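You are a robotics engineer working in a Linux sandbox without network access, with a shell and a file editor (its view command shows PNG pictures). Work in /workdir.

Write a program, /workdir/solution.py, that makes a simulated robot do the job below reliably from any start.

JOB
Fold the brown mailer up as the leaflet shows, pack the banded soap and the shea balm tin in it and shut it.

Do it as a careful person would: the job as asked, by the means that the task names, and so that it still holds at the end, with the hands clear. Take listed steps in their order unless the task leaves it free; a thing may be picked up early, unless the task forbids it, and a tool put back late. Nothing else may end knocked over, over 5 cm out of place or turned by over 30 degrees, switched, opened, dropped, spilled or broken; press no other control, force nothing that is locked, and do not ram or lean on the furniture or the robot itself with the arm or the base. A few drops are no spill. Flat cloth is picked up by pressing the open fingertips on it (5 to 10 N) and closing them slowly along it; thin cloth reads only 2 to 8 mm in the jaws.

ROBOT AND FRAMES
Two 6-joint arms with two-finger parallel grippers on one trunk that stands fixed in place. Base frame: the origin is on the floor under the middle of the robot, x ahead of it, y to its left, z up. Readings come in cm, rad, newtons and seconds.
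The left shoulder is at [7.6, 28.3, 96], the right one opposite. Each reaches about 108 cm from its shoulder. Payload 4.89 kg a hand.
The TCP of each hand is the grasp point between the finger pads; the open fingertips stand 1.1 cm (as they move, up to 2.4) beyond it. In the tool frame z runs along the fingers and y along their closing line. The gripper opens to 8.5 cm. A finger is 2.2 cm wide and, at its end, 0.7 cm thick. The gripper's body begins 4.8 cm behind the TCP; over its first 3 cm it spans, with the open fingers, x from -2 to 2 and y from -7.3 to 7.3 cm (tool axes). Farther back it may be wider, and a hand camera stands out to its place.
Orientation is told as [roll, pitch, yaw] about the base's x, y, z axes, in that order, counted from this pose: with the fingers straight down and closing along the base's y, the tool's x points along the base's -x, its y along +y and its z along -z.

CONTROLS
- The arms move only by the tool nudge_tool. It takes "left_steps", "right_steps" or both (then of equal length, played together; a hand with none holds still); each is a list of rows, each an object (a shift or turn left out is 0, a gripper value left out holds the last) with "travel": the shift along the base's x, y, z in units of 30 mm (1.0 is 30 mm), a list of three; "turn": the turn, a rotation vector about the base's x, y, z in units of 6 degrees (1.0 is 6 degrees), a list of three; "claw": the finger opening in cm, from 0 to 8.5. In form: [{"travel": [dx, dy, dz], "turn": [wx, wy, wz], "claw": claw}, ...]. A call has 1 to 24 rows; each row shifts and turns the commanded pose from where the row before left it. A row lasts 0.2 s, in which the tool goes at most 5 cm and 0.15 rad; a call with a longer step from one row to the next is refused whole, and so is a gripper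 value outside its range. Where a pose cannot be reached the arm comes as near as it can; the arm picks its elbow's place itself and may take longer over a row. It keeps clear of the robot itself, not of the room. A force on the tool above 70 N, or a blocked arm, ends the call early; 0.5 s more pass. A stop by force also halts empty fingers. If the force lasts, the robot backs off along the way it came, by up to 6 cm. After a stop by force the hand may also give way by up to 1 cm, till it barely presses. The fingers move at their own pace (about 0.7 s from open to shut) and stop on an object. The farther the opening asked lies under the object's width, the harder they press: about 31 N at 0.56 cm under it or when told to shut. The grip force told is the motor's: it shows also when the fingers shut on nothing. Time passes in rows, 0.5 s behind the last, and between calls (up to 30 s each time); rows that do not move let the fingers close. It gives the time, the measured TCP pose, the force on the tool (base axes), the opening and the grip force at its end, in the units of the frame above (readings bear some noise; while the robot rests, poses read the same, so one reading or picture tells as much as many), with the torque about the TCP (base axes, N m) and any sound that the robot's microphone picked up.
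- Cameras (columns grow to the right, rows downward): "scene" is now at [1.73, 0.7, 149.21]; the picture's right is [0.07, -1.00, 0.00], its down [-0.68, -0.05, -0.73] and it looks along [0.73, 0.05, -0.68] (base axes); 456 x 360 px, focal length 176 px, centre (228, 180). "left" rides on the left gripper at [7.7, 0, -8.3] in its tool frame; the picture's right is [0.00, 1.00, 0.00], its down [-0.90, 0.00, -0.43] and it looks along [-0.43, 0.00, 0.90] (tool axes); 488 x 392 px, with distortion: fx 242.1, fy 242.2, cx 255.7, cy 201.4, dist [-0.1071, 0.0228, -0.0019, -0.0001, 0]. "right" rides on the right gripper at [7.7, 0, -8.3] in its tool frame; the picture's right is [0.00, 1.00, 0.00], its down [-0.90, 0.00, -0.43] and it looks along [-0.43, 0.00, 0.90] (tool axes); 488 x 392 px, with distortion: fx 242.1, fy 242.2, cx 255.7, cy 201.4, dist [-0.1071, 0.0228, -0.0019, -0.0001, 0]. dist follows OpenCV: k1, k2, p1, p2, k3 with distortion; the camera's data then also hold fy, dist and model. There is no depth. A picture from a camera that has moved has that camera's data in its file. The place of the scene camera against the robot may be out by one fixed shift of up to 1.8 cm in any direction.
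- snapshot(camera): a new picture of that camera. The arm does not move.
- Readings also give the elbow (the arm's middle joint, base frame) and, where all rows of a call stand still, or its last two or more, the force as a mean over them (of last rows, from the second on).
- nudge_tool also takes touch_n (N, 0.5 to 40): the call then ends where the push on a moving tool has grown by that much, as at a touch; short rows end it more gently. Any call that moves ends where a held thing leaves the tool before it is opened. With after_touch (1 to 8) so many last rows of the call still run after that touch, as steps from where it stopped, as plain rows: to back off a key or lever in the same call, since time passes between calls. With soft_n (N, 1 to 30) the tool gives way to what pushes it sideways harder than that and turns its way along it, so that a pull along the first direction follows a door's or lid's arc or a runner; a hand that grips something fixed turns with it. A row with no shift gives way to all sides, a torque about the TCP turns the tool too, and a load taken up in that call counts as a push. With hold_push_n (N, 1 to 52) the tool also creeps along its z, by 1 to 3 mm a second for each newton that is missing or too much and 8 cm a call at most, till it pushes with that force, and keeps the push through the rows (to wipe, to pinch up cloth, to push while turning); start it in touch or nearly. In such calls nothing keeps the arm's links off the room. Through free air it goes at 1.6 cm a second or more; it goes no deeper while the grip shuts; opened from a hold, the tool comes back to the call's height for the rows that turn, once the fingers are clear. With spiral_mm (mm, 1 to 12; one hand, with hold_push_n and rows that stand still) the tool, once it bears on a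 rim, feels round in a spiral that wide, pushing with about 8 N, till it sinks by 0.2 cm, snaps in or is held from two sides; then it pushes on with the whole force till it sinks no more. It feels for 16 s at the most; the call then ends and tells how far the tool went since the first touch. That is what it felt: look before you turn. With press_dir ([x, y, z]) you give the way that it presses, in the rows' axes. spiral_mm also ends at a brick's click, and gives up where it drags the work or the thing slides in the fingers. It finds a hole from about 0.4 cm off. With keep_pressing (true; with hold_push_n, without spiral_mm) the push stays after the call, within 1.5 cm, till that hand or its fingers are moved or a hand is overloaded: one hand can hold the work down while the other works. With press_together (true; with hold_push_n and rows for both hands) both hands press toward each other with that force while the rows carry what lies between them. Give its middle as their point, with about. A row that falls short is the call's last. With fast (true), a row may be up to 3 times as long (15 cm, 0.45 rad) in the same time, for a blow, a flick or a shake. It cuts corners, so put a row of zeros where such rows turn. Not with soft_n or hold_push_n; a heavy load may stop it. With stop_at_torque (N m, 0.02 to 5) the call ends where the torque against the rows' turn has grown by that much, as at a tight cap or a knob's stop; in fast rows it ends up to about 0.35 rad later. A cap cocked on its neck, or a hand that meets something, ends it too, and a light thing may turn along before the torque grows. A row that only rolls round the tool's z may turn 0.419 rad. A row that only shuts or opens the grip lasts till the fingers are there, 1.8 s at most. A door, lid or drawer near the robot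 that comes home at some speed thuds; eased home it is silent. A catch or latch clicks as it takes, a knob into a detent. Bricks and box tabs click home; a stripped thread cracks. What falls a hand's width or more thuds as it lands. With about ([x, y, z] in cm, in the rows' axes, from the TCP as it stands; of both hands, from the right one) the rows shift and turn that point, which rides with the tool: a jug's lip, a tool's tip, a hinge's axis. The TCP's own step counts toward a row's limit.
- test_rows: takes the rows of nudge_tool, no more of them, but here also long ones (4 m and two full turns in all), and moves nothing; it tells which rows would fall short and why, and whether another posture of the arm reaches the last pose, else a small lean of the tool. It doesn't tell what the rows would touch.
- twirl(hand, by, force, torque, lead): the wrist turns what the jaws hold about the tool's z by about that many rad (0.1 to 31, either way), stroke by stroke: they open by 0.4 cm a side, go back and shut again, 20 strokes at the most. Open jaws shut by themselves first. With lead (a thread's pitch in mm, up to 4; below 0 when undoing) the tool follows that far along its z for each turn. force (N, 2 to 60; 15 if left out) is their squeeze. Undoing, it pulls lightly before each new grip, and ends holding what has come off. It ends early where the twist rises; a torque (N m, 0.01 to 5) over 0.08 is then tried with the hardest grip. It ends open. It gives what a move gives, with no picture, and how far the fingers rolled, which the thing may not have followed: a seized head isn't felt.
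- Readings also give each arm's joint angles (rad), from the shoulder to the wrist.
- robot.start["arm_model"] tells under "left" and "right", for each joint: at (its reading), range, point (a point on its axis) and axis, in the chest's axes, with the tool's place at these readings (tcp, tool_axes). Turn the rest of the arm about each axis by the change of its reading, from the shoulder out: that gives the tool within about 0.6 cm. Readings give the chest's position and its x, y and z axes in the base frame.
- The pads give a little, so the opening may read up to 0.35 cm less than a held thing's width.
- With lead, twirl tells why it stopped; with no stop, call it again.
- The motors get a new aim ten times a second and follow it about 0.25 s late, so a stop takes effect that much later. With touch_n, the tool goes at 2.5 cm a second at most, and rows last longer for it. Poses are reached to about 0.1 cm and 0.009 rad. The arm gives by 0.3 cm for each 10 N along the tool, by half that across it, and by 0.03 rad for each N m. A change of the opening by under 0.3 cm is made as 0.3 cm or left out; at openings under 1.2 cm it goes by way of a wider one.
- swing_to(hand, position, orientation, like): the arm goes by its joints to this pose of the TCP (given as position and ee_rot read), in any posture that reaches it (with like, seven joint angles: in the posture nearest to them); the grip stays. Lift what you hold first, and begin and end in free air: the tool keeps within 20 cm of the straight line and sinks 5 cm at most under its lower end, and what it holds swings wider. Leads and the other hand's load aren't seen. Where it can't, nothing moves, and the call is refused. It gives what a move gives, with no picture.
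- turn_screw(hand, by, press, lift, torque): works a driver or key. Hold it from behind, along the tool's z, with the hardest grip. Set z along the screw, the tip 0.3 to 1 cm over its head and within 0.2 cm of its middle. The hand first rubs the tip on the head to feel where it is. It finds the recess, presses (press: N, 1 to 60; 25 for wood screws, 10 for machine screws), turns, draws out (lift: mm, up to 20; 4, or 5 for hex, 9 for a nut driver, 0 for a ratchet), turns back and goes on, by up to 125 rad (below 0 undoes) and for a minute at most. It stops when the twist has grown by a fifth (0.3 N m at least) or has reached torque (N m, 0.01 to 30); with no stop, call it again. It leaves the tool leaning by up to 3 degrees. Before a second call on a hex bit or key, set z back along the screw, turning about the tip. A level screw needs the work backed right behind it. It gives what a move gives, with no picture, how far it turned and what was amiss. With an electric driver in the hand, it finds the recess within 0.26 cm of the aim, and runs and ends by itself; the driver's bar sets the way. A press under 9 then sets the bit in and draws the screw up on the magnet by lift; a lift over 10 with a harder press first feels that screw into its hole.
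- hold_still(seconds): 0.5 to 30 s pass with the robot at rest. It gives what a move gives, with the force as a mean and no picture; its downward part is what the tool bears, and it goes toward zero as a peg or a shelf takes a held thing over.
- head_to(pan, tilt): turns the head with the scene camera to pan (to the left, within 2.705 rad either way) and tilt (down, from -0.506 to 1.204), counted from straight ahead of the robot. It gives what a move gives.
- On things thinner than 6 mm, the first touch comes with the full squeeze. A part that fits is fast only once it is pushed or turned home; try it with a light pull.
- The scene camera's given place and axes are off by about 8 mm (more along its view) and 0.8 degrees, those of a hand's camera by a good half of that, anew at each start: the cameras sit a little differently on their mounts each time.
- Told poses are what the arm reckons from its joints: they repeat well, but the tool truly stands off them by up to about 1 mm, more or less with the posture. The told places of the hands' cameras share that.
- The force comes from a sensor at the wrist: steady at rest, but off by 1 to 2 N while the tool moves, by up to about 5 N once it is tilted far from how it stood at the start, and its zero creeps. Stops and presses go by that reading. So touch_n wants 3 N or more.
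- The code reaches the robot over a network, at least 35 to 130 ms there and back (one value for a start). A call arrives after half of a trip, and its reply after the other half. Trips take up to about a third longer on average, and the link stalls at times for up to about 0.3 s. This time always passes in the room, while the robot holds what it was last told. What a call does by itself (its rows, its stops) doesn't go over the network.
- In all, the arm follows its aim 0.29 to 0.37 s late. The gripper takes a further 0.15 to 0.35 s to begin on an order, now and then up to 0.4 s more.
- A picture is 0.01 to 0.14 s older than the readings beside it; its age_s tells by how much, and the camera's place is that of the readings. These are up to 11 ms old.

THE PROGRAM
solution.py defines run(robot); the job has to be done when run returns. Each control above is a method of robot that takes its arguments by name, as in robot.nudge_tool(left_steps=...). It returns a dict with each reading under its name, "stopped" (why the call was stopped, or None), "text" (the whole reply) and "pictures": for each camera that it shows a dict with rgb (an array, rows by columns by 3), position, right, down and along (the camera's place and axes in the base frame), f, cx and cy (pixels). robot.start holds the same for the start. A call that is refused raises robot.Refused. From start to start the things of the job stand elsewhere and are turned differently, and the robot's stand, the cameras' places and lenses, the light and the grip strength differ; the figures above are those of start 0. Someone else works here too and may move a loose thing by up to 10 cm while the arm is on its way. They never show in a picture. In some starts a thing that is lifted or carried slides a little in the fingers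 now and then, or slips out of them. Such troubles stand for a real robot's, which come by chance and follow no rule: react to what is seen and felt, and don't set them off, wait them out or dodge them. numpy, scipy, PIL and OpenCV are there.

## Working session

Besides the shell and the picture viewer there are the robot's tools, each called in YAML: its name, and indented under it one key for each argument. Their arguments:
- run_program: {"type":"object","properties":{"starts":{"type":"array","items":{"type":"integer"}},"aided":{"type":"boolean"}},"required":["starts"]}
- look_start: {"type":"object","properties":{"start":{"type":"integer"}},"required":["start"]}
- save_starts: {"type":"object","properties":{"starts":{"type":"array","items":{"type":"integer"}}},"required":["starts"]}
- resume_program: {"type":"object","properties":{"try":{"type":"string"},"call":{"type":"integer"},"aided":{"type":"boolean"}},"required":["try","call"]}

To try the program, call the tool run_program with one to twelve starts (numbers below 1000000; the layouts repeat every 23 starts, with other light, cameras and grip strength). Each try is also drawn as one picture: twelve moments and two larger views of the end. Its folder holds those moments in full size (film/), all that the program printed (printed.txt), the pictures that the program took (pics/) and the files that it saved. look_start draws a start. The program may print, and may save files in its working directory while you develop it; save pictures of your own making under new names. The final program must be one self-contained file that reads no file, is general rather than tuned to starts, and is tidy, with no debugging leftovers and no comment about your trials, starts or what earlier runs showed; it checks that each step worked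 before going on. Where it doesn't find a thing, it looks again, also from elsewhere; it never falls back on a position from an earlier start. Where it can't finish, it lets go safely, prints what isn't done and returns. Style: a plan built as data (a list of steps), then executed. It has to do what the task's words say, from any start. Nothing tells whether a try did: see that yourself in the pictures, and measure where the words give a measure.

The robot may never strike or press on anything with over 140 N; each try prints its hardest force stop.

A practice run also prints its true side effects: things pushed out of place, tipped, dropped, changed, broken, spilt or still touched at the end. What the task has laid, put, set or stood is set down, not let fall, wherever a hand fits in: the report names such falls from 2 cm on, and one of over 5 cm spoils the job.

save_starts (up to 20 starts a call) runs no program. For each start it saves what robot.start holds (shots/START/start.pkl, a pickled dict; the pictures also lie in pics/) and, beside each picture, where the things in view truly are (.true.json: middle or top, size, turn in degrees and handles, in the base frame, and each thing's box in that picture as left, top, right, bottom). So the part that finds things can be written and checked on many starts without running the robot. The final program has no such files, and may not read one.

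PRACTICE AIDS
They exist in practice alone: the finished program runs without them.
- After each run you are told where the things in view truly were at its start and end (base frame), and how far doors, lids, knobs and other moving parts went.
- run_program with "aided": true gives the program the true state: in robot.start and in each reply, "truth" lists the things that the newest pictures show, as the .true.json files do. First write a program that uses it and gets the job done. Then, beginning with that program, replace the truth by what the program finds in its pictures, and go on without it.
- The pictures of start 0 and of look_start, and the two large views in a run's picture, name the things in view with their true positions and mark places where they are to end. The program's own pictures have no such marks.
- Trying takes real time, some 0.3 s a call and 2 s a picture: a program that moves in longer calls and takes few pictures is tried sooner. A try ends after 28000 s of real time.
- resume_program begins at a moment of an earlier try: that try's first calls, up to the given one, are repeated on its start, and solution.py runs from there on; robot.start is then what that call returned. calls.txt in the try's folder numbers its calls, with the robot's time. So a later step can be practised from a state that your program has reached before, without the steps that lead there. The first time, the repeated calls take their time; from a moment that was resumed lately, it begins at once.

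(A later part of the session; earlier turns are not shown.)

run_program:
  starts: [21]
  aided: true

```text
start 21: the program ran to its end; ended at 13 s after 16 calls; force stops 0; side effects: none; picture: runs/004_start21/film.png
truly, at the start (base frame, cm): brown mailer middle [57.0, -3.4, 74.2], turned -93.0 degrees; banded soap middle [69.3, -40.2, 75.0], turned 84.0 degrees; brown mailer inside top [57.4, -3.4, 74.3], turned -93.0 degrees; shea balm tin middle [63.4, -27.9, 74.9], turned 72.0 degrees; brown mailer left outer wall middle [57.5, 8.3, 74.2], turned to -0.0 degrees (shut 90.0, open 0.0); brown mailer left wall top middle [57.7, 11.5, 74.2], turned to -0.0 degrees (shut 90.0, open 0.0); brown mailer left front ear middle [49.6, 7.7, 74.2], turned to -0.0 degrees (shut 90.0, open 0.0); brown mailer right inner wall middle [56.2, -21.5, 74.2], turned to -0.0 degrees (shut 90.0, open 0.0); brown mailer left back ear middle [65.4, 7.0, 74.2], turned to -0.0 degrees (shut 90.0, open 0.0); brown mailer left inner wall middle [57.8, 14.7, 74.2], turned to -0.0 degrees (shut 90.0, open 0.0); brown mailer front wall middle [49.0, -3.1, 74.2], turned to -0.0 degrees (shut 90.0, open 0.0); brown mailer back wall middle [65.1, -3.8, 74.2], turned to -0.0 degrees (shut 90.0, open 0.0); brown mailer right wall top middle [56.3, -18.4, 74.2], turned to -0.0 degrees (shut 90.0, open 0.0); brown mailer left lid wing middle [73.4, 5.7, 74.2], turned to -0.0 degrees (shut 90.0, open 0.0); brown mailer right outer wall middle [56.5, -15.2, 74.2], turned to -0.0 degrees (shut 90.0, open 0.0); brown mailer lid middle [72.9, -4.1, 74.2], turned to 0.0 degrees (shut 90.0, open 0.0)
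truly, at the end (base frame, cm): brown mailer middle [57.0, -3.4, 74.2], turned -93.0 degrees; banded soap middle [69.3, -40.2, 75.0], turned 84.0 degrees; brown mailer inside top [57.4, -3.4, 74.3], turned -93.0 degrees; shea balm tin middle [63.4, -27.9, 74.9], turned 72.0 degrees; mailer leaflet middle [94.4, -19.3, 87.3], turned -92.0 degrees; brown mailer right lid wing middle [72.5, -13.9, 74.2], turned to -0.0 degrees (shut 90.0, open 0.0); brown mailer tuck flap middle [80.4, -4.5, 74.1], turned to 0.0 degrees (shut 90.0, open 0.0); brown mailer lid middle [72.9, -4.1, 74.2], turned to 0.0 degrees (shut 90.0, open 0.0); brown mailer right back ear middle [64.4, -14.5, 74.2], turned to -0.0 degrees (shut 90.0, open 0.0); brown mailer back wall middle [65.1, -3.8, 74.2], turned to -0.0 degrees (shut 90.0, open 0.0); brown mailer right wall top middle [56.3, -18.4, 74.2], turned to -0.0 degrees (shut 90.0, open 0.0); brown mailer left lid wing middle [73.4, 5.7, 74.2], turned to -0.0 degrees (shut 90.0, open 0.0); brown mailer right inner wall middle [56.2, -21.5, 74.2], turned to -0.0 degrees (shut 90.0, open 0.0); brown mailer right outer wall middle [56.5, -15.2, 74.2], turned to -0.0 degrees (shut 90.0, open 0.0); brown mailer left back ear middle [65.4, 7.0, 74.2], turned to -0.0 degrees (shut 90.0, open 0.0); brown mailer right front ear middle [48.6, -13.8, 74.2], turned to -0.0 degrees (shut 90.0, open 0.0)
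truly, parts that move: brown mailer left outer wall turns from 90 (shut) to 0 (open) degrees: -0 at the start, -0 to -0 on the way, -0 at the end; brown mailer left wall top turns from 90 (shut) to 0 (open) degrees: -0 at the start, -0 to -0 on the way, -0 at the end; brown mailer left front ear turns from 90 (shut) to 0 (open) degrees: -0 at the start, -0 to -0 on the way, -0 at the end; brown mailer right inner wall turns from 90 (shut) to 0 (open) degrees: -0 at the start, -0 to -0 on the way, -0 at the end; brown mailer left back ear turns from 90 (shut) to 0 (open) degrees: -0 at the start, -0 to -0 on the way, -0 at the end; brown mailer left inner wall turns from 90 (shut) to 0 (open) degrees: -0 at the start, -0 to -0 on the way, -0 at the end; brown mailer front wall turns from 90 (shut) to 0 (open) degrees: -0 at the start, -0 to -0 on the way, -0 at the end; brown mailer back wall turns from 90 (shut) to 0 (open) degrees: -0 at the start, -0 to -0 on the way, -0 at the end
dles': [[74.5, 7.6, 74.2]], 'moves': 'turns', 'axis': [1.0, -0.04, 0.0], 'pivot': [73.1, 3.6, 74.2], 'now': -0.0, 'shut_open': [90.0, 0.0]}
{'name': 'brown mailer left back ear', 'centre': [65.4, 7.0, 74.2], 'handles': [[65.1, 8.7, 74.2]], 'moves': 'turns', 'axis': [1.0, -0.04, 0.0], 'pivot': [65.5, 4.7, 74.2], 'now': -0.0, 'shut_open': [90.0, 0.0]}
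{'name': 'brown mailer right inner wall', 'centre': [56.2, -21.5, 74.2], 'handles': [[56.1, -23.6, 74.2]], 'moves': 'turns', 'axis': [-1.0, 0.04, 0.0], 'pivot': [56.3, -18.7, 74.2], 'now': -0.0, 'shut_open': [90.0, 0.0]}
{'name': 'brown mailer tuck flap', 'centre': [80.4, -4.5, 74.1], 'handles': [[82.2, -4.5, 74.1]], 'moves': 'turns', 'axis': [-0.04, -1.0, 0.0], 'pivot': [77.9, -4.4, 74.2], 'now': 0.0, 'shut_open': [90.0, 0.0]}
{'name': 'brown mailer right lid wing', 'centre': [72.5, -13.9, 74.2], 'handles': [[73.5, -16.0, 74.2]], 'moves': 'turns', 'axis': [-1.0, 0.04, 0.0], 'pivot': [72.4, -11.8, 74.2], 'now': -0.0, 'shut_open': [90.0, 0.0]}
{'name': 'brown mailer right back ear', 'centre': [64.4, -14.5, 74.2], 'handles': [[64.0, -16.2, 74.2]], 'moves': 'turns', 'axis': [-1.0, 0.04, 0.0], 'pivot': [64.7, -12.3, 74.2], 'now': -0.0, 'shut_open': [90.0, 0.0]}
{'name': 'brown mailer left outer wall', 'centre': [57.5, 8.3, 74.2], 'moves': 'turns', 'axis': [1.0, -0.04, 0.0], 'pivot': [57.4, 5.4, 74.2], 'now': -0.0, 'shut_open': [90.0, 0.0]}
{'name': 'brown mailer right wall top', 'centre': [56.3, -18.4, 74.2], 'moves': 'turns', 'axis': [-1.0, 0.04, 0.0], 'pivot': [56.3, -18.0, 74.2], 'now': -0.0, 'shut_open': [90.0, 0.0]}
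{'name': 'brown mailer left wall top', 'centre': [57.7, 11.5, 74.2], 'moves': 'turns', 'axis': [1.0, -0.04, 0.0], 'pivot': [57.6, 11.2, 74.2], 'now': -0.0, 'shut_open': [90.0, 0.0]}
{'name': 'brown mailer right outer wall', 'centre': [56.5, -15.2, 74.2], 'moves': 'turns', 'axis': [-1.0, 0.04, 0.0], 'pivot': [56.6, -12.2, 74.2], 'now': -0.0, 'shut_open': [90.0, 0.0]}
{'name': 'mailer leaflet', 'centre': [94.4, -19.3, 87.3], 'size': [42.0, 19.3, 26.5], 'yaw': -92.0, 'tilt': 0, 'foot_top_z': [74.0, 100.5]}
None [91.53635113 -6.3        97.29295559] [91.48, -6.38, 97.35]
None [ 91.53635113 -19.3         97.29295559] [91.48, -8.86, 97.16]
None [ 91.53635113 -32.3         97.29295559] [91.34, -9.13, 97.24]
None [84.47117246 -6.3        87.59330352] [84.41, -6.3, 87.61]
None [ 84.47117246 -19.3         87.59330352] [84.46, -19.32, 87.67]
None [ 84.47117246 -32.3         87.59330352] [84.33, -20.22, 87.6]
```

```bash
cd /workdir && ls runs/004_start21 runs/004_start21/*/; head -c 2500 runs/004_start21/printed.txt; cat runs/004_start21/calls.txt | cut -c1-200; python3 -c "
from PIL import Image
import glob
fs=sorted(glob.glob('runs/004_start21/pics/*left.png'))[1:]
print(fs)
W=Image.new('RGB',(488*4,392*2))
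for j,f in enumerate(fs[:8]):
    W.paste(Image.open(f).rotate(180),(488*(j%4),392*(j//4)))
W.save('v/a.png')
"
```

```text
runs/004_start21:
calls.txt
film
film.png
pics
printed.txt
solution.py

runs/004_start21/film/:
00_0s.png
01_0s.png
02_6s.png
03_6s.png
04_6s.png
05_6s.png
06_12s.png
07_12s.png
08_12s.png
09_12s.png
10_13s.png
11_13s.png

runs/004_start21/pics/:
000_left.json
000_left.png
000_right.json
000_right.png
000_scene.json
000_scene.png
002_left.json
002_left.png
004_left.json
004_left.png
007_left.json
007_left.png
009_left.json
009_left.png
011_left.json
011_left.png
013_left.json
013_left.png
016_left.json
016_left.png
018_left.json
018_left.png
/workdir/runs/004_start21 ['.link', 'solution.py', 'printed.txt', 'pics']
['brown mailer', 'banded soap', 'brown mailer inside', 'shea balm tin', 'brown mailer left outer wall', 'brown mailer left wall top', 'brown mailer left front ear', 'brown mailer right inner wall', 'brown mailer left back ear', 'brown mailer left inner wall', 'brown mailer front wall', 'brown mailer back wall', 'brown mailer right wall top', 'brown mailer left lid wing', 'brown mailer right outer wall', 'brown mailer lid']
clock: 1.9
left_position: [68.44, -2.25, 105.58]
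left_ee_rot: [-0.002, 0.379, -0.002]
left_force: [0.5, 0.7, -0.1]
left_ft_torque: [-0.09, 0.07, 0.01]
left_gripper_width: 8.52
left_grip_force: 0.0
left_joint angles: [0.394, 1.089, 0.0, 0.066, 0.803, 1.428, 0.367]
left_elbow: [40.5, 26.9, 115.69]
left hand out of reach, approached as far as the arm can: row 5 (row 5: joint 3 at its end (1 is at the shoulder); short by 2.3 cm and 0.052 rad)
right_position: [50.5, -43.03, 99.32]
right_ee_rot: [0.0, 0.0, 0.0]
right_force: [-0.1, -0.1, -0.3]
right_ft_torque: [0.01, -0.02, 0.01]
right_gripper_width: 8.52
right_grip_force: 0.1
right_joint angles: [-0.33, -0.091, 0.0, 2.049, 1.957, 1.571, -0.33]
right_elbow: [2.6, -40.11, 138.32]
left joints allow a turn about the tool's z of: [3.316, -2.618]
chest position: [-0.0, -0.0, 95.99]
chest axes: [[1.0, 0.0, 0.0], [0.0, 1.0, 0.0], [0.0, 0.0, 1.0]]
head pan, tilt: [-0.257, 0.857]
['stopped', 'text', 'clock', 'left_position', 'left_ee_rot', 'left_force', 'left_ft_torque', 'left_gripper_width', 'left_grip_force', 'left_joint angles', 'left_elbow', 'left hand out of reach, approached as far as the arm can', 'right_position', 'right_ee_rot', 'right_force', 'right_ft_torque', 'right_gripper_width', 'right_grip_force', 'right_joint angles', 'right_elbow', "left joints allow a turn about the tool's z of", 'chest position', 'chest axes', 'head pan, tilt', 'truth', 'pictures'] []
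taken
{'name': 'brown mailer', 'centre': [57.0, -3.4, 74.2], 'size': [17.6, 10.3, 0.3], 'yaw': -93.0, 'tilt': 0, 'foot_top_z': [74.0, 74.3]}
{'name': 'banded soap', 'centre': [69.3, -40.2, 75.0], 'size': [6.6, 5.0, 2.0], 'yaw': 84.0, 'tilt': 0, 'foot_top_z': [74.0, 76.0]}
{'name': 'brown mailer inside', 'top': [57.4, -3.4, 74.3], 'size': [13.2, 7.6], 'yaw': -93.0}
{'name': 'shea balm tin', 'centre': [63.4, -27.9, 74.9], 'size': [4.6, 4.6, 1.8], 'yaw': 72.0, 'tilt': 0, 'foot_top_z': [74.0, 75.8]}
{'name': 'brown mailer back wall', 'centre': [65.1, -3.8, 74.2], 'mov1 1.9 s nudge_tool
2 2.0 s snapshot
3 4.2 s nudge_tool
4 4.3 s snapshot
5 6.2 s nudge_tool
6 6.3 s snapshot
7 7.3 s nudge_tool
8 7.4 s snapshot
9 8.3 s nudge_tool
10 8.4 s snapshot
11 10.1 s nudge_tool
12 10.2 s snapshot
13 11.7 s nudge_tool
14 11.8 s snapshot
15 12.9 s nudge_tool
16 13.0 s snapshot
['runs/004_start21/pics/002_left.png', 'runs/004_start21/pics/004_left.png', 'runs/004_start21/pics/007_left.png', 'runs/004_start21/pics/009_left.png', 'runs/004_start21/pics/011_left.png', 'runs/004_start21/pics/013_left.png', 'runs/004_start21/pics/016_left.png', 'runs/004_start21/pics/018_left.png']
```

View /workdir/v/a.png

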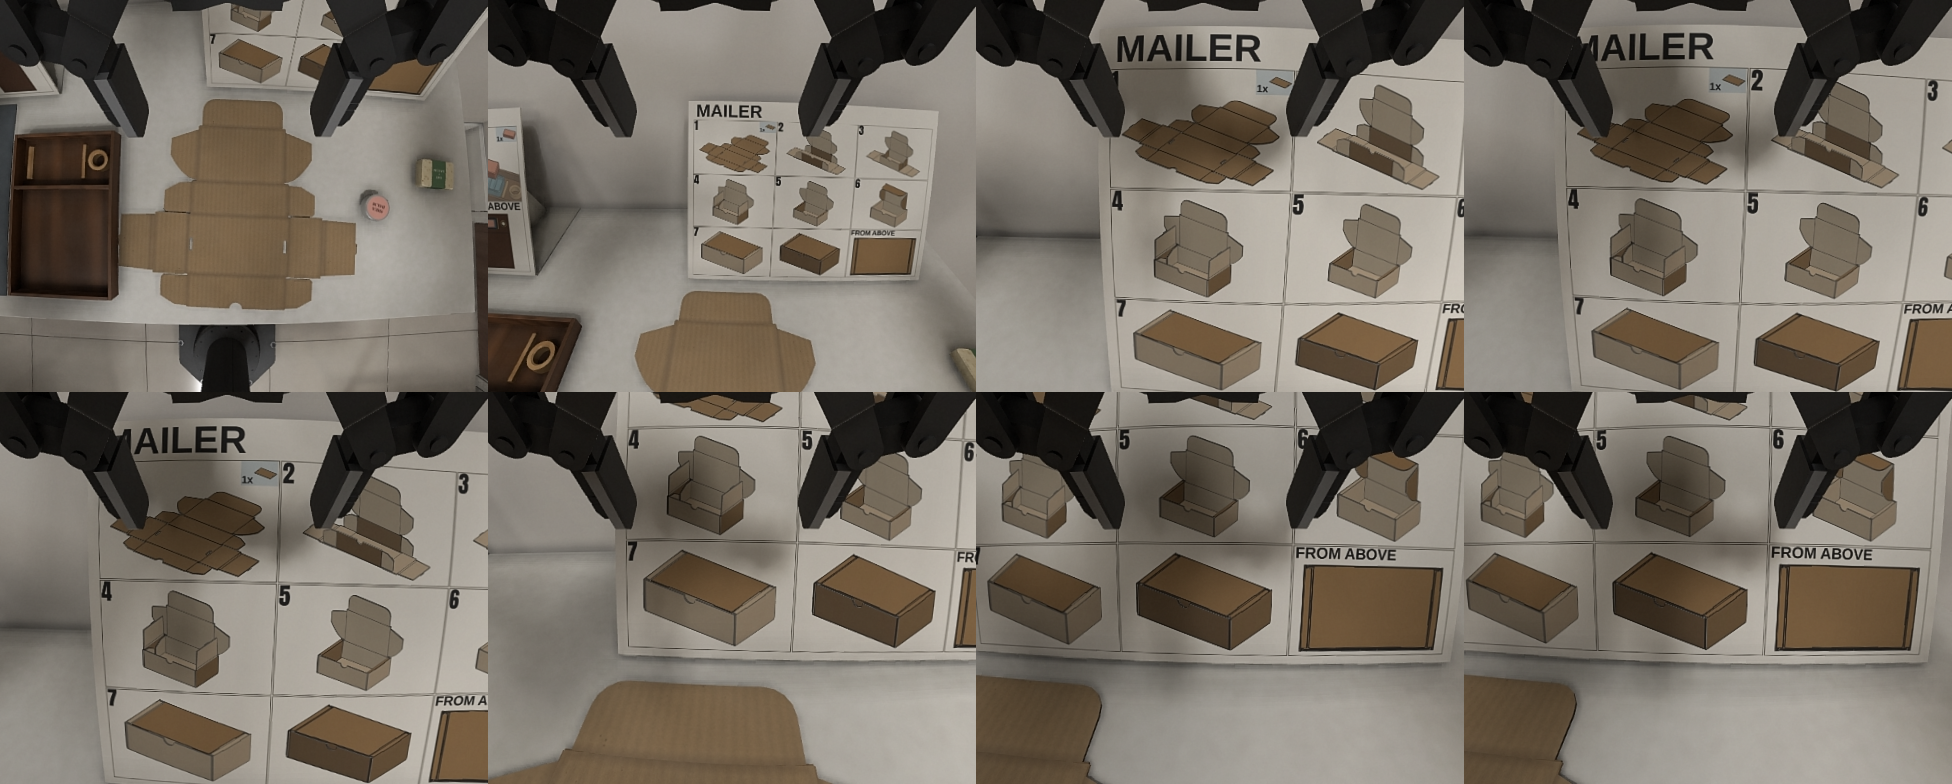

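View /workdir/runs/004_start21/film.png

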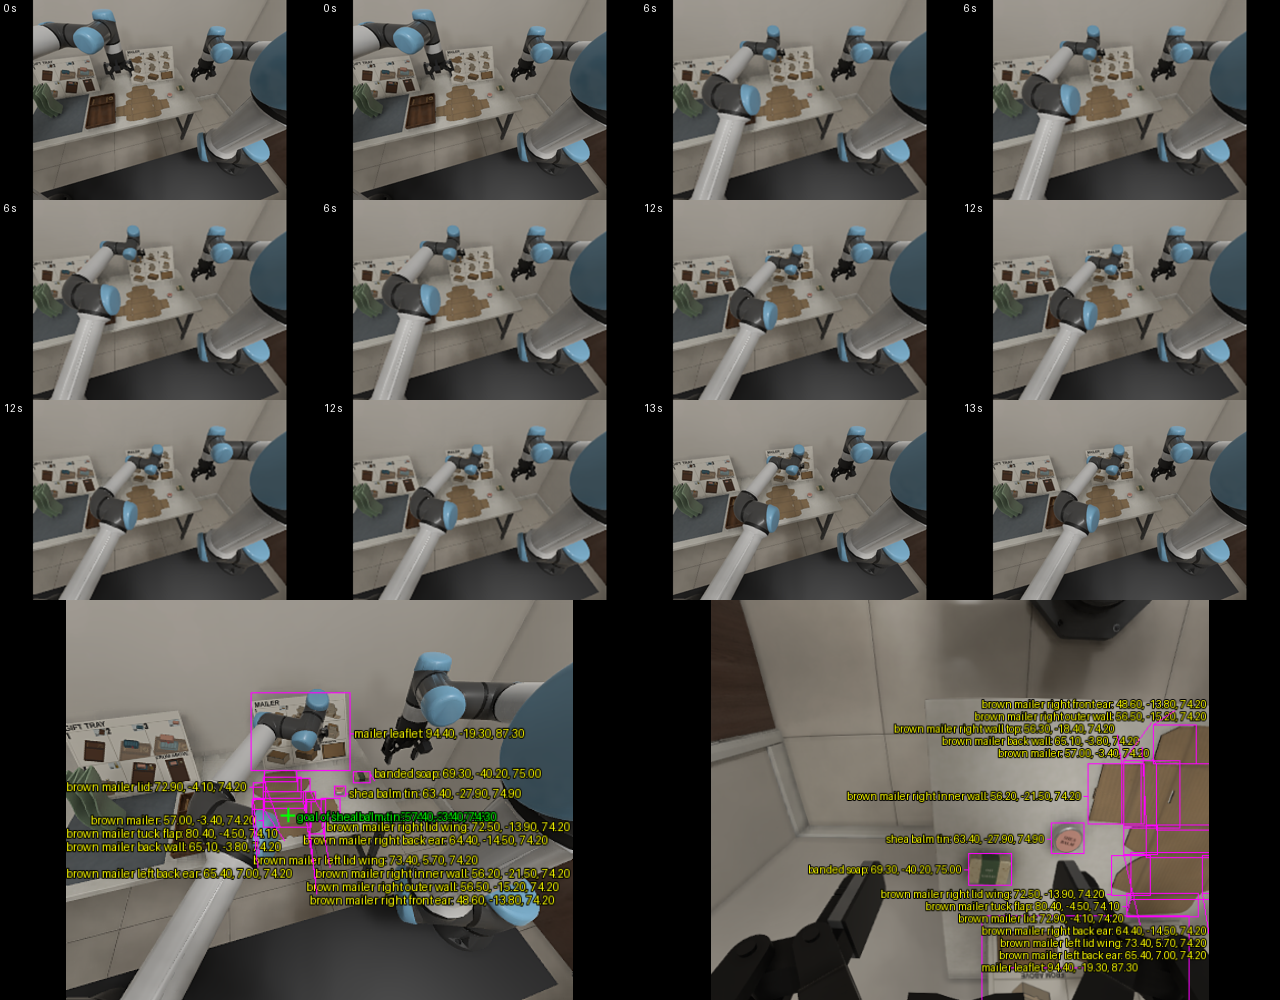

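```bash
cd /workdir && pip list 2>/dev/null | head -30; which gcc g++ cc; cat > dev/rect.py <<'EOF'
import numpy as np, cv2, json
from PIL import Image
def load(f):
    c=json.load(open(f.replace('.png','.json'))); c['rgb']=np.array(Image.open(f).convert('RGB')); return c
def project(c,P):
    d=np.asarray(P,float)-np.array(c['position'])
    z=d@np.array(c['along']); x=d@np.array(c['right'])/z; y=d@np.array(c['down'])/z
    if 'dist' in c:
        k1,k2,p1,p2,k3=c['dist']; r2=x*x+y*y; s=1+k1*r2+k2*r2**2+k3*r2**3
        x,y=x*s+2*p1*x*y+p2*(r2+2*x*x), y*s+p1*(r2+2*y*y)+2*p2*x*y
    return np.stack([c['f']*x+c['cx'],c.get('fy',c['f'])*y+c['cy']],-1), z
def rect(c,o,yaw,ur,vr,s,z=74.2,grid=5):
    u,v=np.meshgrid(np.arange(ur[0],ur[1],1/s),np.arange(vr[1],vr[0],-1/s))
    a=np.radians(yaw)
    P=np.stack([o[0]+u*np.cos(a)-v*np.sin(a),o[1]+u*np.sin(a)+v*np.cos(a),0*u+z],-1)
    q,_=project(c,P); q=q.astype(np.float32)
    im=cv2.remap(c['rgb'],q[...,0],q[...,1],cv2.INTER_CUBIC)
    if grid:
      for g in range(-200,200,grid):
        for h in range(-200,200,grid):
            cv2.drawMarker(im,(int((g-ur[0])*s),int((vr[1]-h)*s)),(0,0,255),cv2.MARKER_CROSS,9 if g or h else 25)
    return im
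EOF
python3 -c "
import sys; sys.path.insert(0,'dev')
from rect import *
c=load('runs/004_start21/pics/002_left.png')
Image.fromarray(rect(c,[57.0,-3.4],-92.5,(-25,25),(-16,30),25)).save('v/a.png')
W=Image.new('RGB',(320*6,260*4))
for i in range(23):
    c=load(f'shots/{i}/pics/000_scene.png')
    T={}
    for cc in ['scene','left','right']:
        for t in json.load(open(f'shots/{i}/pics/000_{cc}.true.json'))['things']: T[t['name']]=t
    W.paste(Image.fromarray(rect(c,T['brown mailer']['centre'],-90 if i in(12,21) else -45,(-45,55),(-28,52),3.2,grid=10)),(320*(i%6),260*(i//6)))
W.save('v/b.png')
"
```

```text
which: no gcc in (/usr/local/sbin:/usr/local/bin:/usr/sbin:/usr/bin:/sbin:/bin)
which: no g++ in (/usr/local/sbin:/usr/local/bin:/usr/sbin:/usr/bin:/sbin:/bin)
which: no cc in (/usr/local/sbin:/usr/local/bin:/usr/sbin:/usr/bin:/sbin:/bin)
```

View /workdir/v/a.png

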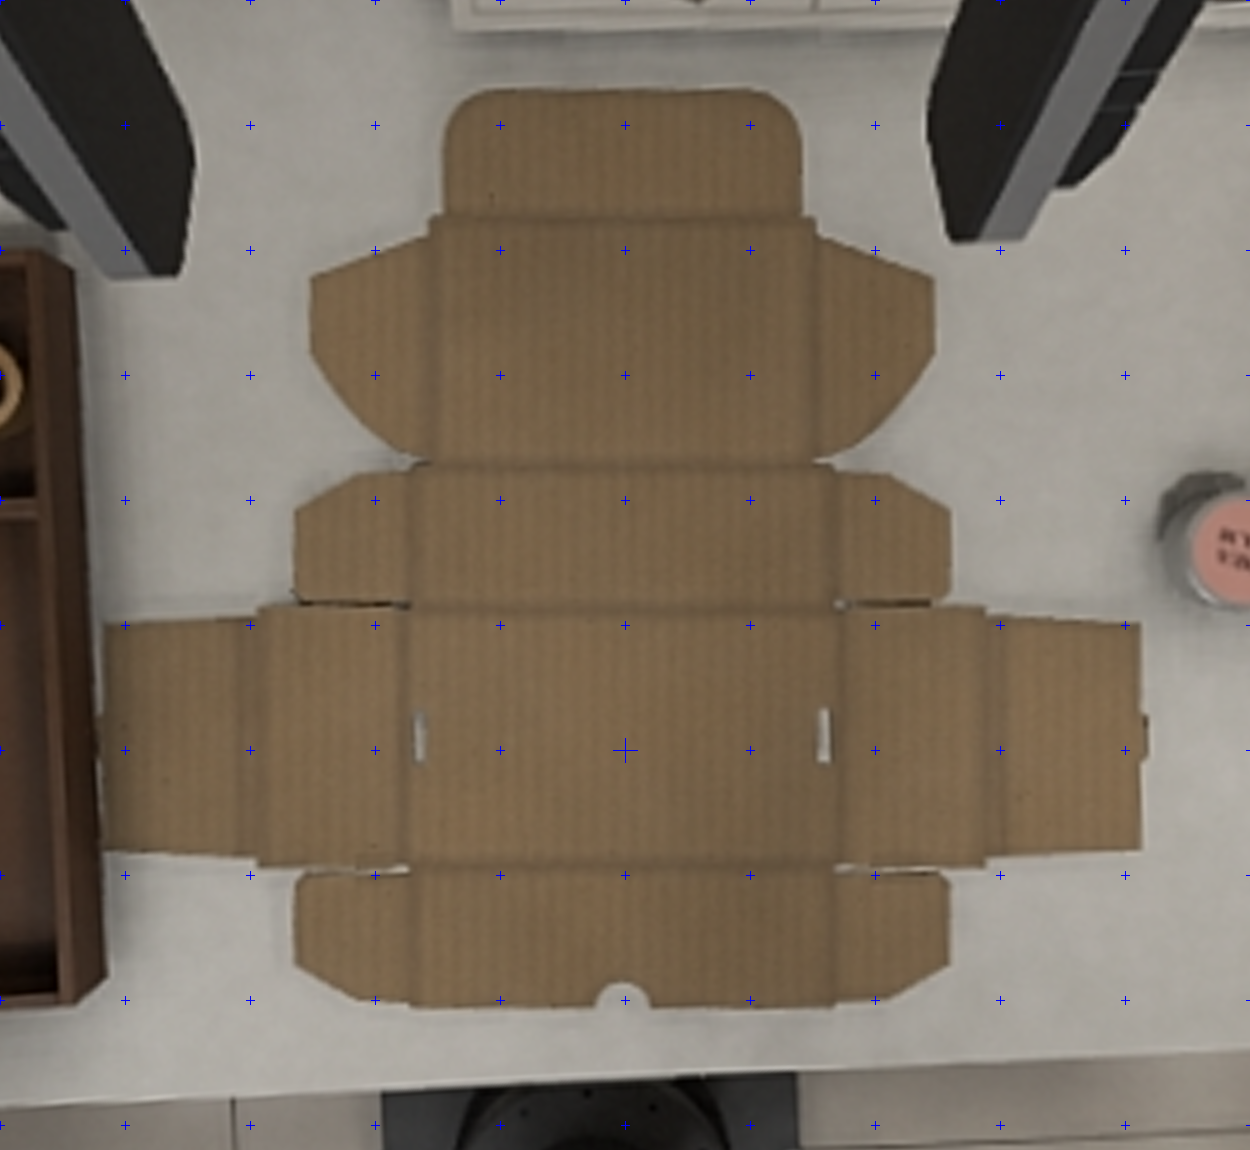

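View /workdir/v/b.png

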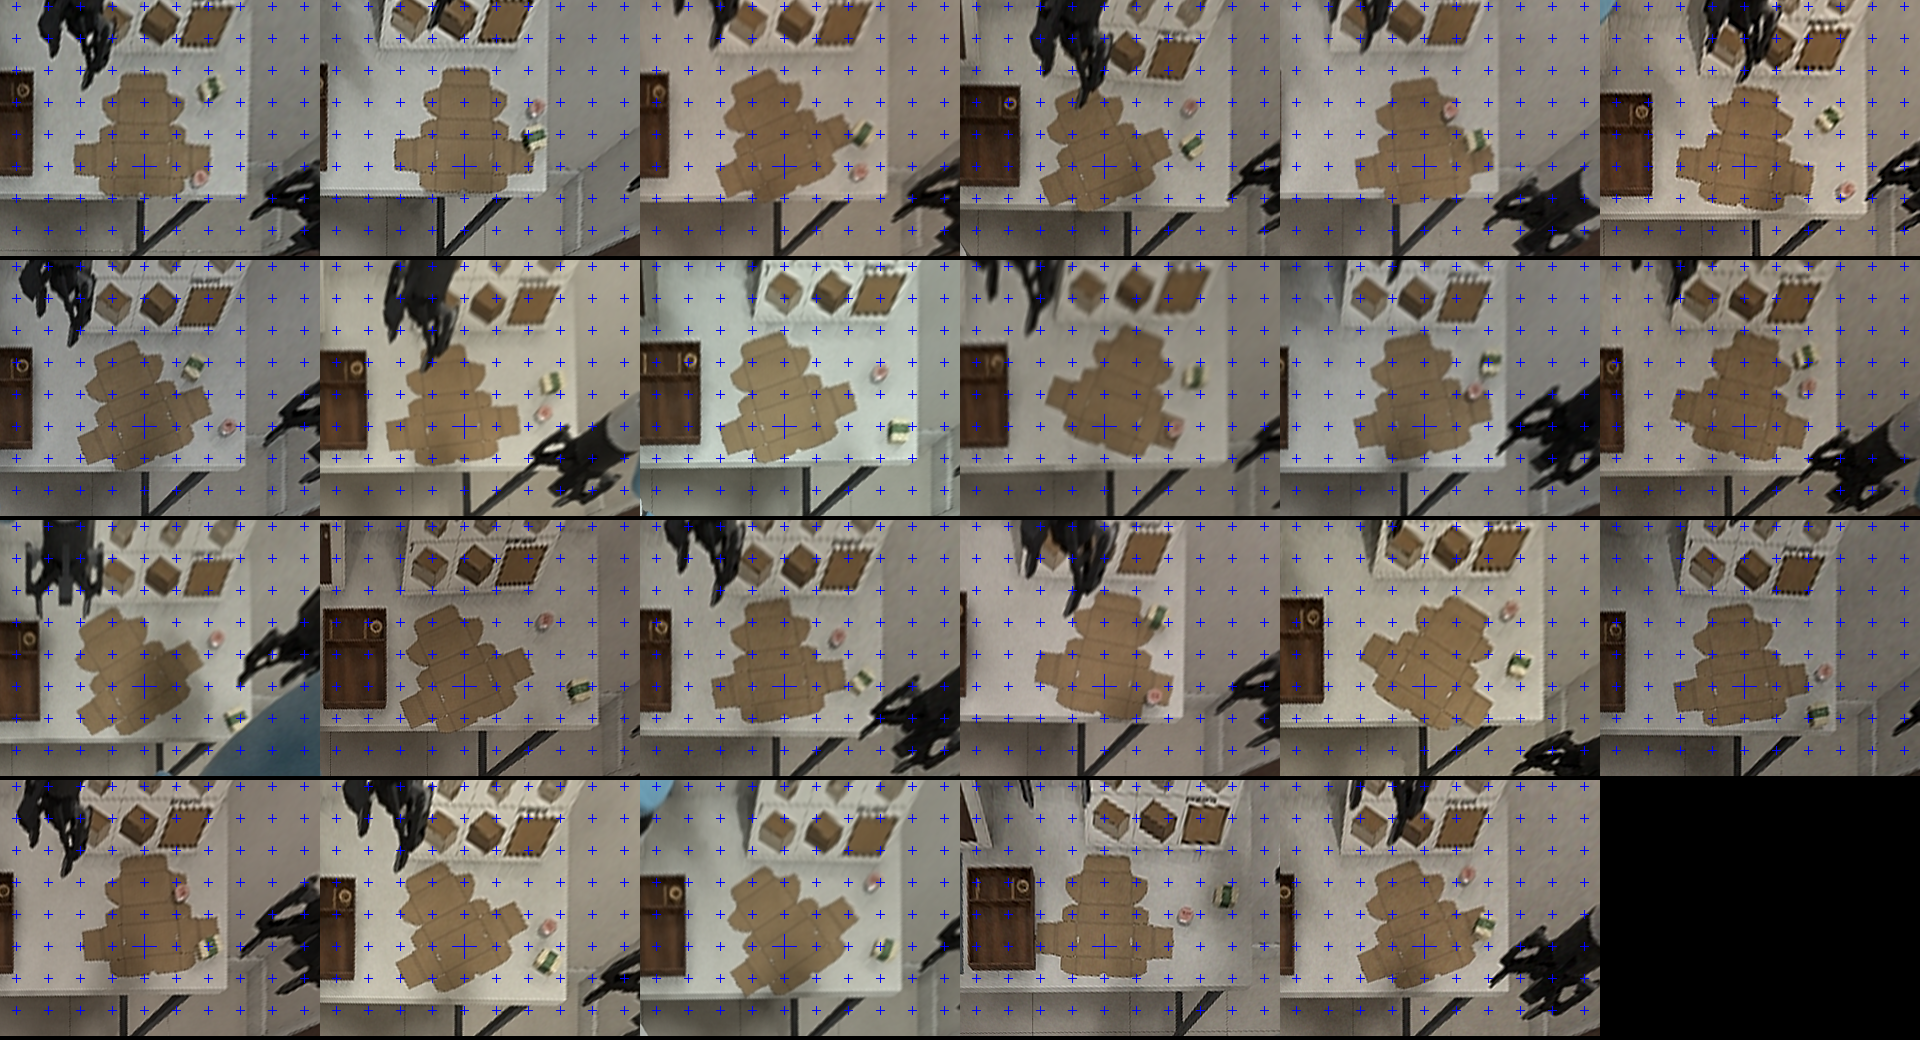

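```bash
cd /workdir && cat > dev/lib1.py <<'EOF'
import numpy as np, cv2, json, pickle, time
from scipy.spatial.transform import Rotation as Rot
R0 = np.diag([-1.0, 1.0, -1.0])
LOG = open('log.txt', 'w')
def log(*a):
    print(*a, file=LOG); LOG.flush()
np.set_printoptions(precision=2, suppress=True)
def unit(v):
    v = np.asarray(v, float); return v / np.linalg.norm(v)
def zx(z, x):
    z = unit(z); x = np.asarray(x, float); x = unit(x - z * (x @ z))
    return np.column_stack([x, np.cross(z, x), z])
def rz(d): return Rot.from_euler('z', d, degrees=True).as_matrix()
def sd(a): return np.sin(np.radians(a))
def cd(a): return np.cos(np.radians(a))
SHORT = {'front wall':'F','back wall':'B','lid':'L','tuck flap':'T','left outer wall':'lo','left wall top':'lt','left inner wall':'li','right outer wall':'ro','right wall top':'rt','right inner wall':'ri','left front ear':'lfe','right front ear':'rfe','left back ear':'lbe','right back ear':'rbe','left lid wing':'lw','right lid wing':'rw'}
class Bot:
    def __init__(s, robot):
        s.r = robot; s.last = robot.start; s.T = {}; s.n = 0; s.upd(robot.start)
        s.cmd = {h: s.pose(h) for h in ('left', 'right')} if 'left_position' in s.last else {}
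        s.o = np.zeros(3); s.M = np.eye(3)
    def upd(s, o):
        s.seen = set()
        for t in o.get('truth', []): s.T[t['name']] = t; s.seen.add(t['name'])
    def pose(s, h):
        return np.array(s.last[h + '_position'], float), Rot.from_euler('xyz', s.last[h + '_ee_rot']).as_matrix() @ R0
    def call(s, name, **k):
        o = getattr(s.r, name)(**k); s.n += 1
        if 'left_position' in o: s.last = o
        s.upd(o)
        return o
    def angles(s):
        m = s.T['brown mailer']
        return f"{m['centre']} {m['yaw']} {m['tilt']} " + ' '.join(f"{v}={s.T['brown mailer '+k]['now']:g}" for k, v in SHORT.items() if 'brown mailer ' + k in s.seen and abs(s.T['brown mailer '+k]['now']) > 0.4)
    def show(s, tag, hands=('left', 'right')):
        o = s.last; t = f"#{s.n} {o['clock']} {tag}:"
        for h in hands:
            p, R = s.pose(h)
            t += f" {h[0]}{s.M.T @ (p + 2.4 * R[:, 2] - s.o)} F{s.M.T @ np.array(o[h + '_force'])} w{o[h + '_gripper_width']}"
        extra = [l for l in o['text'].split('\n') if not l.startswith(('clock', 'left_', 'right_', 'chest', 'head', 'left joints', 'right joints'))]
        log(t, s.angles(), o['stopped'] or '', *extra)
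    def path(s, h, pts, step=3.0, claw=None, tag='', **k):
        """pts: (tip, R) in the mailer frame"""
        rows = []; p0, Ra = s.cmd[h]
        for tip, R in pts:
            R = s.M @ R; p = s.o + s.M @ np.asarray(tip, float) - 2.4 * R[:, 2]
            d = p - p0; w = Rot.from_matrix(R @ Ra.T).as_rotvec()
            n = int(max(1, np.ceil(np.linalg.norm(d) / step), np.ceil(np.linalg.norm(w) / 0.14)))
            row = dict(travel=list(d / n / 3), turn=list(np.degrees(w) / n / 6))
            if claw is not None: row['claw'] = claw
            rows += [row] * n; p0, Ra = p, R
        s.cmd[h] = (p0, Ra)
        for i in range(0, len(rows), 24):
            o = s.call('nudge_tool', **{h + '_steps': rows[i:i + 24]}, **k)
            if o['stopped'] or 'reach' in o['text']:
                s.cmd[h] = s.pose(h); break
        s.show(tag, (h,))
        return o
    def go(s, h, tip, R, **k): return s.path(h, [(tip, R)], **k)
    def tip(s, h):
        p, R = s.pose(h); return s.M.T @ (p + 2.4 * R[:, 2] - s.o)
    def snap(s, c): return s.call('snapshot', camera=c)
    def wait(s, t): s.call('hold_still', seconds=t); s.show('wait')
EOF
cat dev/lib1.py > solution.py; cat >> solution.py <<'EOF'
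def run(robot):
    t0 = time.time()
    b = Bot(robot)
    b.o = np.array([57.03, -3.42, 74.0]); b.M = rz(-92.5)
    RL = zx([sd(35), 0, -cd(35)], [-1, 0, 0])
    b.path('left', [([-3, 1, 10], RL), ([-3, 1, 2], RL)], claw=0)
    b.go('left', [-3, 1, 0], RL, touch_n=4, step=0.2, tag='touch')
    b.wait(0.5)
    b.call('nudge_tool', left_steps=[{}]); b.show('zero row')
    b.call('nudge_tool', left_steps=[{'travel': [0, 0, -0.1 / 3]}]); b.show('down 0.1')
    b.call('nudge_tool', left_steps=[{}]); b.show('zero row')
    b.call('nudge_tool', left_steps=[{'travel': [0, 0, -0.1 / 3]}]); b.show('down 0.1')
    b.wait(0.5)
    RR = zx([0, 0, -1], [1, 0, 0])
    b.path('right', [([5, -12.5, 10], RR), ([5, -12.5, 1], RR)], claw=0)
    b.go('right', [5, -12.5, -0.5], RR, touch_n=3, step=0.1, tag='touch')
    b.wait(0.5)
    b.snap('right'); b.snap('left'); b.snap('scene')
    z = b.tip('right')[2] + 0.03
    b.go('right', [5, -12.5, z], RR, tag='lift')
    b.go('right', [5, -11, z], RR, touch_n=3, step=0.1, tag='edge')
    b.wait(0.5)
    v = b.tip('right')[1]
    r = 5.75
    for a in (5, 10, 20, 30, 40):
        b.go('right', [5, v + r - r * cd(a) + 0.05, z + r * sd(a) * 0.9], RR, step=0.3, tag=f'arc{a}')
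    b.go('right', [5, -13, 3], RR, tag='release')
    b.wait(3)
    b.go('right', [5, -13, 0.3], RR)
    for a in (60, 90, 120):
        b.path('right', [([5, -13, 0.3], RR), ([5, -11, 0.3], RR), ([5, -9.5, 2.0], RR), ([5, -5.15 - 0.85 - 4 * cd(min(a, 90)), 3.5], RR), ([5, -5.15 - 0.85 - (5.75 if a < 90 else 4) * cd(a), 3.5], RR)], step=0.5, tag=f'push{a}')
        b.wait(0.5)
        b.go('right', [5, -13, 3.5], RR, tag='release')
        b.wait(3)
    b.wait(20)
    b.snap('right'); b.snap('left')
    log(time.time() - t0)
EOF
```

```text
(no output)
```

run_program:
  starts: [21]
  aided: true

```text
start 21: the program ran to its end; ended at 97 s after 42 calls; force stops 0; side effects: soap mailer is still touched; picture: runs/005_start21/film.png
truly, at the start (base frame, cm): brown mailer middle [57.0, -3.4, 74.2], turned -93.0 degrees; banded soap middle [69.3, -40.2, 75.0], turned 84.0 degrees; brown mailer inside top [57.4, -3.4, 74.3], turned -93.0 degrees; shea balm tin middle [63.4, -27.9, 74.9], turned 72.0 degrees; brown mailer left outer wall middle [57.5, 8.3, 74.2], turned to -0.0 degrees (shut 90.0, open 0.0); brown mailer left wall top middle [57.7, 11.5, 74.2], turned to -0.0 degrees (shut 90.0, open 0.0); brown mailer left front ear middle [49.6, 7.7, 74.2], turned to -0.0 degrees (shut 90.0, open 0.0); brown mailer right inner wall middle [56.2, -21.5, 74.2], turned to -0.0 degrees (shut 90.0, open 0.0); brown mailer left back ear middle [65.4, 7.0, 74.2], turned to -0.0 degrees (shut 90.0, open 0.0); brown mailer left inner wall middle [57.8, 14.7, 74.2], turned to -0.0 degrees (shut 90.0, open 0.0); brown mailer front wall middle [49.0, -3.1, 74.2], turned to -0.0 degrees (shut 90.0, open 0.0); brown mailer back wall middle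 [65.1, -3.8, 74.2], turned to -0.0 degrees (shut 90.0, open 0.0); brown mailer right wall top middle [56.3, -18.4, 74.2], turned to -0.0 degrees (shut 90.0, open 0.0); brown mailer left lid wing middle [73.4, 5.7, 74.2], turned to -0.0 degrees (shut 90.0, open 0.0); brown mailer right outer wall middle [56.5, -15.2, 74.2], turned to -0.0 degrees (shut 90.0, open 0.0); brown mailer lid middle [72.9, -4.1, 74.2], turned to 0.0 degrees (shut 90.0, open 0.0)
truly, at the end (base frame, cm): brown mailer middle [57.5, -3.4, 74.1], turned -91.0 degrees; brown mailer inside top [57.9, -3.5, 74.3], turned -91.0 degrees; shea balm tin middle [63.4, -27.9, 74.9], turned 72.0 degrees; brown mailer left outer wall middle [57.8, 8.3, 74.2], turned to 0.0 degrees (shut 90.0, open 0.0); brown mailer back wall middle [65.5, -3.7, 74.1], turned to 0.0 degrees (shut 90.0, open 0.0); brown mailer front wall middle [49.5, -3.2, 74.2], turned to 0.0 degrees (shut 90.0, open 0.0); brown mailer left back ear middle [65.7, 7.1, 74.2], turned to 0.0 degrees (shut 90.0, open 0.0); brown mailer right front ear middle [49.3, -14.0, 74.2], turned to -0.0 degrees (shut 90.0, open 0.0); brown mailer left wall top middle [57.9, 11.5, 74.2], turned to -0.0 degrees (shut 90.0, open 0.0); brown mailer left front ear middle [49.9, 7.5, 74.2], turned to 0.0 degrees (shut 90.0, open 0.0); brown mailer left inner wall middle [58.0, 14.7, 74.2], turned to 0.0 degrees (shut 90.0, open 0.0); brown mailer lid middle [73.4, -3.9, 74.1], turned to -0.0 degrees (shut 90.0, open 0.0); brown mailer right outer wall middle [57.2, -15.2, 74.1], turned to 0.0 degrees (shut 90.0, open 0.0); brown mailer left lid wing middle [73.7, 5.9, 74.1], turned to 0.0 degrees (shut 90.0, open 0.0); brown mailer right back ear middle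 [65.1, -14.4, 74.1], turned to 0.0 degrees (shut 90.0, open 0.0); brown mailer right wall top middle [57.1, -18.4, 74.1], turned to -0.0 degrees (shut 90.0, open 0.0)
truly, parts that move: brown mailer left outer wall turns from 90 (shut) to 0 (open) degrees: -0 at the start, -0 to -0 on the way, 0 at the end; brown mailer left wall top turns from 90 (shut) to 0 (open) degrees: -0 at the start, -0 to -0 on the way, -0 at the end; brown mailer left front ear turns from 90 (shut) to 0 (open) degrees: -0 at the start, -0 to -0 on the way, 0 at the end; brown mailer right inner wall turns from 90 (shut) to 0 (open) degrees: -0 at the start, -0 to -0 on the way, 0 at the end; brown mailer left back ear turns from 90 (shut) to 0 (open) degrees: -0 at the start, -0 to -0 on the way, 0 at the end; brown mailer left inner wall turns from 90 (shut) to 0 (open) degrees: -0 at the start, -0 to -0 on the way, 0 at the end; brown mailer front wall turns from 90 (shut) to 0 (open) degrees: -0 at the start, -0 to -0 on the way, 0 at the end; brown mailer back wall turns from 90 (shut) to 0 (open) degrees: -0 at the start, -0 to -0 on the way, 0 at the end
```

```bash
cd /workdir; cat $(ls -d runs/* | tail -1)/log.txt
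```

```text
#1 3.9 : l[-3.08  1.08  2.02] F[0.38 0.42 0.1 ] w0.0 [57.0, -3.4, 74.2] -93.0 0  
#2 6.2 touch: l[-3.08  1.11  0.93] F[0.44 1.32 0.9 ] w0.0 [57.0, -3.4, 74.1] -93.0 0  stopped in row 8 (left hand): the force on the tool changed by as much as was asked; the commanded pose now lies on the row's line, as far along as the tool got stopped in row 8 (left hand): the force on the tool changed by as much as was asked; the commanded pose now lies on the row's line, as far along as the tool got
#3 7.3 wait: l[-3.08  1.1   0.93] F[0.43 1.72 0.9 ] w0.0 r[39.84 -4.81 22.92] F[-0.11  0.3  -0.1 ] w8.52 [57.0, -3.4, 74.1] -93.0 0  
#4 8.2 zero row: l[-3.08  1.1   0.93] F[0.33 1.52 0.6 ] w0.0 r[39.84 -4.81 22.92] F[-0.   0.1 -0.2] w8.52 [57.0, -3.4, 74.1] -93.0 0  
#5 9.2 down 0.1: l[-3.07  1.1   0.93] F[0.46 0.82 2.6 ] w0.0 r[39.84 -4.81 22.92] F[-0.   0.1 -0.3] w8.52 [57.0, -3.4, 74.1] -93.0 0  
#6 10.1 zero row: l[-3.07  1.1   0.93] F[0.56 1.03 2.9 ] w0.0 r[39.85 -4.81 22.92] F[ 0.1  0.  -0.2] w8.52 [57.0, -3.4, 74.1] -93.0 0  
#7 11.1 down 0.1: l[-3.08  1.1   0.92] F[0.69 0.23 5.1 ] w0.0 r[39.84 -4.82 22.92] F[-0.01  0.3  -0.1 ] w8.52 [57.0, -3.4, 74.1] -93.0 0  
#8 12.2 wait: l[-3.08  1.1   0.92] F[0.69 0.23 5.3 ] w0.0 r[39.84 -4.82 22.92] F[-0.12  0.4  -0.2 ] w8.52 [57.0, -3.4, 74.1] -93.0 0  
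#9 16.1 : r[  5.05 -12.45   1.05] F[-0.   0.1  0.2] w0.0 [57.0, -3.4, 74.1] -93.0 0  
#10 19.3 touch: r[  5.04 -12.48  -0.03] F[ 0.  -0.1  0.6] w0.0 [57.0, -3.4, 74.1] -93.0 0  stopped in row 13 (right hand): the force on the tool changed by as much as was asked; the commanded pose now lies on the row's line, as far along as the tool got stopped in row 13 (right hand): the force on the tool changed by as much as was asked; the commanded pose now lies on the row's line, as far along as the tool got
#11 20.5 wait: l[-3.08  1.11  0.93] F[0.64 1.33 0.8 ] w0.0 r[  5.04 -12.48  -0.03] F[0.3  0.01 0.1 ] w0.0 [57.0, -3.4, 74.1] -93.0 0  
#15 21.7 lift: r[  4.98 -12.46  -0.03] F[ 0.19  0.21 -0.2 ] w0.0 [57.0, -3.4, 74.1] -93.0 0  
#16 25.7 edge: r[  5.01 -11.08   0.01] F[-0.24 -1.31  0.1 ] w0.0 [57.4, -3.4, 74.2] -92.0 0  
#17 26.8 wait: l[-3.09  1.11  0.93] F[0.23 1.51 0.8 ] w0.0 r[  5.01 -11.08   0.01] F[-0.16 -1.01  0.1 ] w0.0 [57.4, -3.4, 74.2] -92.0 0  
#18 27.9 arc5: r[  4.98 -11.07   0.44] F[ 0.11 -0.2  -0.4 ] w0.0 [57.5, -3.4, 74.2] -91.0 0  
#19 29.1 arc10: r[  4.99 -10.99   0.88] F[ 0.1  0.1 -0.3] w0.0 [57.5, -3.4, 74.1] -91.0 0  
#20 30.6 arc20: r[  4.94 -10.73   1.79] F[-0.1 -0.1 -0.7] w0.0 [57.5, -3.4, 74.1] -91.0 0  
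#21 32.2 arc30: r[  4.92 -10.35   2.57] F[ 0.1 -0.1 -0.2] w0.0 [57.5, -3.4, 74.1] -91.0 0  
#22 33.7 arc40: r[ 4.94 -9.76  3.28] F[-0.2  -0.11 -0.4 ] w0.0 [57.5, -3.4, 74.1] -91.0 0  
#23 34.9 release: r[  4.97 -13.04   2.97] F[ 0.49  0.22 -0.2 ] w0.0 [57.5, -3.4, 74.1] -91.0 0  
#24 38.4 wait: l[-3.09  1.11  0.93] F[0.35 1.22 0.9 ] w0.0 r[  4.96 -13.01   2.97] F[ 0.29  0.21 -0.2 ] w0.0 [57.5, -3.4, 74.1] -91.0 0  
#25 39.4 : r[  4.97 -13.04   0.3 ] F[-0.21  0.19 -0.1 ] w0.0 [57.5, -3.4, 74.1] -91.0 0  
#26 43.7 push60: r[ 4.94 -8.9   3.47] F[0.27 0.61 0.1 ] w0.0 [57.5, -3.4, 74.1] -91.0 0  
#27 44.8 wait: l[-3.09  1.11  0.93] F[0.16 1.01 0.8 ] w0.0 r[ 4.93 -8.89  3.47] F[0.17 0.61 0.1 ] w0.0 [57.5, -3.4, 74.1] -91.0 0  
#28 46.0 release: r[  4.96 -13.09   3.47] F[-0.01  0.3  -0.6 ] w0.0 [57.5, -3.4, 74.1] -91.0 0  
#29 49.6 wait: l[-3.09  1.1   0.93] F[0.06 1.   1.  ] w0.0 r[  4.96 -13.07   3.49] F[-0.22  0.49 -0.7 ] w0.0 [57.5, -3.4, 74.1] -91.0 0  
#31 56.3 push90: r[ 4.94 -6.04  3.47] F[-0.1 -0.  -0.4] w0.0 [57.5, -3.4, 74.1] -91.0 0  
#32 57.4 wait: l[-3.09  1.11  0.93] F[0.65 1.13 0.8 ] w0.0 r[ 4.93 -6.04  3.47] F[-0.1 -0.  -0.2] w0.0 [57.5, -3.4, 74.1] -91.0 0  
#33 58.7 release: r[  4.96 -13.05   3.49] F[-0.02  0.5   0.  ] w0.0 [57.5, -3.4, 74.1] -91.0 0  
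#34 62.3 wait: l[-3.08  1.1   0.93] F[0.47 0.72 0.6 ] w0.0 r[  4.96 -13.03   3.5 ] F[-0.13  0.69 -0.1 ] w0.0 [57.5, -3.4, 74.1] -91.0 0  
#36 69.6 push120: r[ 4.95 -3.99  3.49] F[-0.2  -0.01 -0.4 ] w0.0 [57.5, -3.4, 74.1] -91.0 0  
#37 70.7 wait: l[-3.09  1.1   0.93] F[0.47 0.72 0.4 ] w0.0 r[ 4.96 -4.    3.49] F[-0.2  -0.11 -0.4 ] w0.0 [57.5, -3.4, 74.1] -91.0 0  
#38 72.2 release: r[  4.91 -13.     3.41] F[0.17 0.61 0.  ] w0.0 [57.5, -3.4, 74.1] -91.0 0  
#39 75.8 wait: l[-3.09  1.1   0.93] F[0.17 0.71 0.7 ] w0.0 r[  4.92 -12.98   3.41] F[ 0.16  0.81 -0.1 ] w0.0 [57.5, -3.4, 74.1] -91.0 0  
#40 96.4 wait: l[-3.09  1.11  0.93] F[0.46 0.92 0.6 ] w0.0 r[  4.92 -12.98   3.41] F[0.16 0.91 0.  ] w0.0 [57.5, -3.4, 74.1] -91.0 0  
127.71715068817139
```

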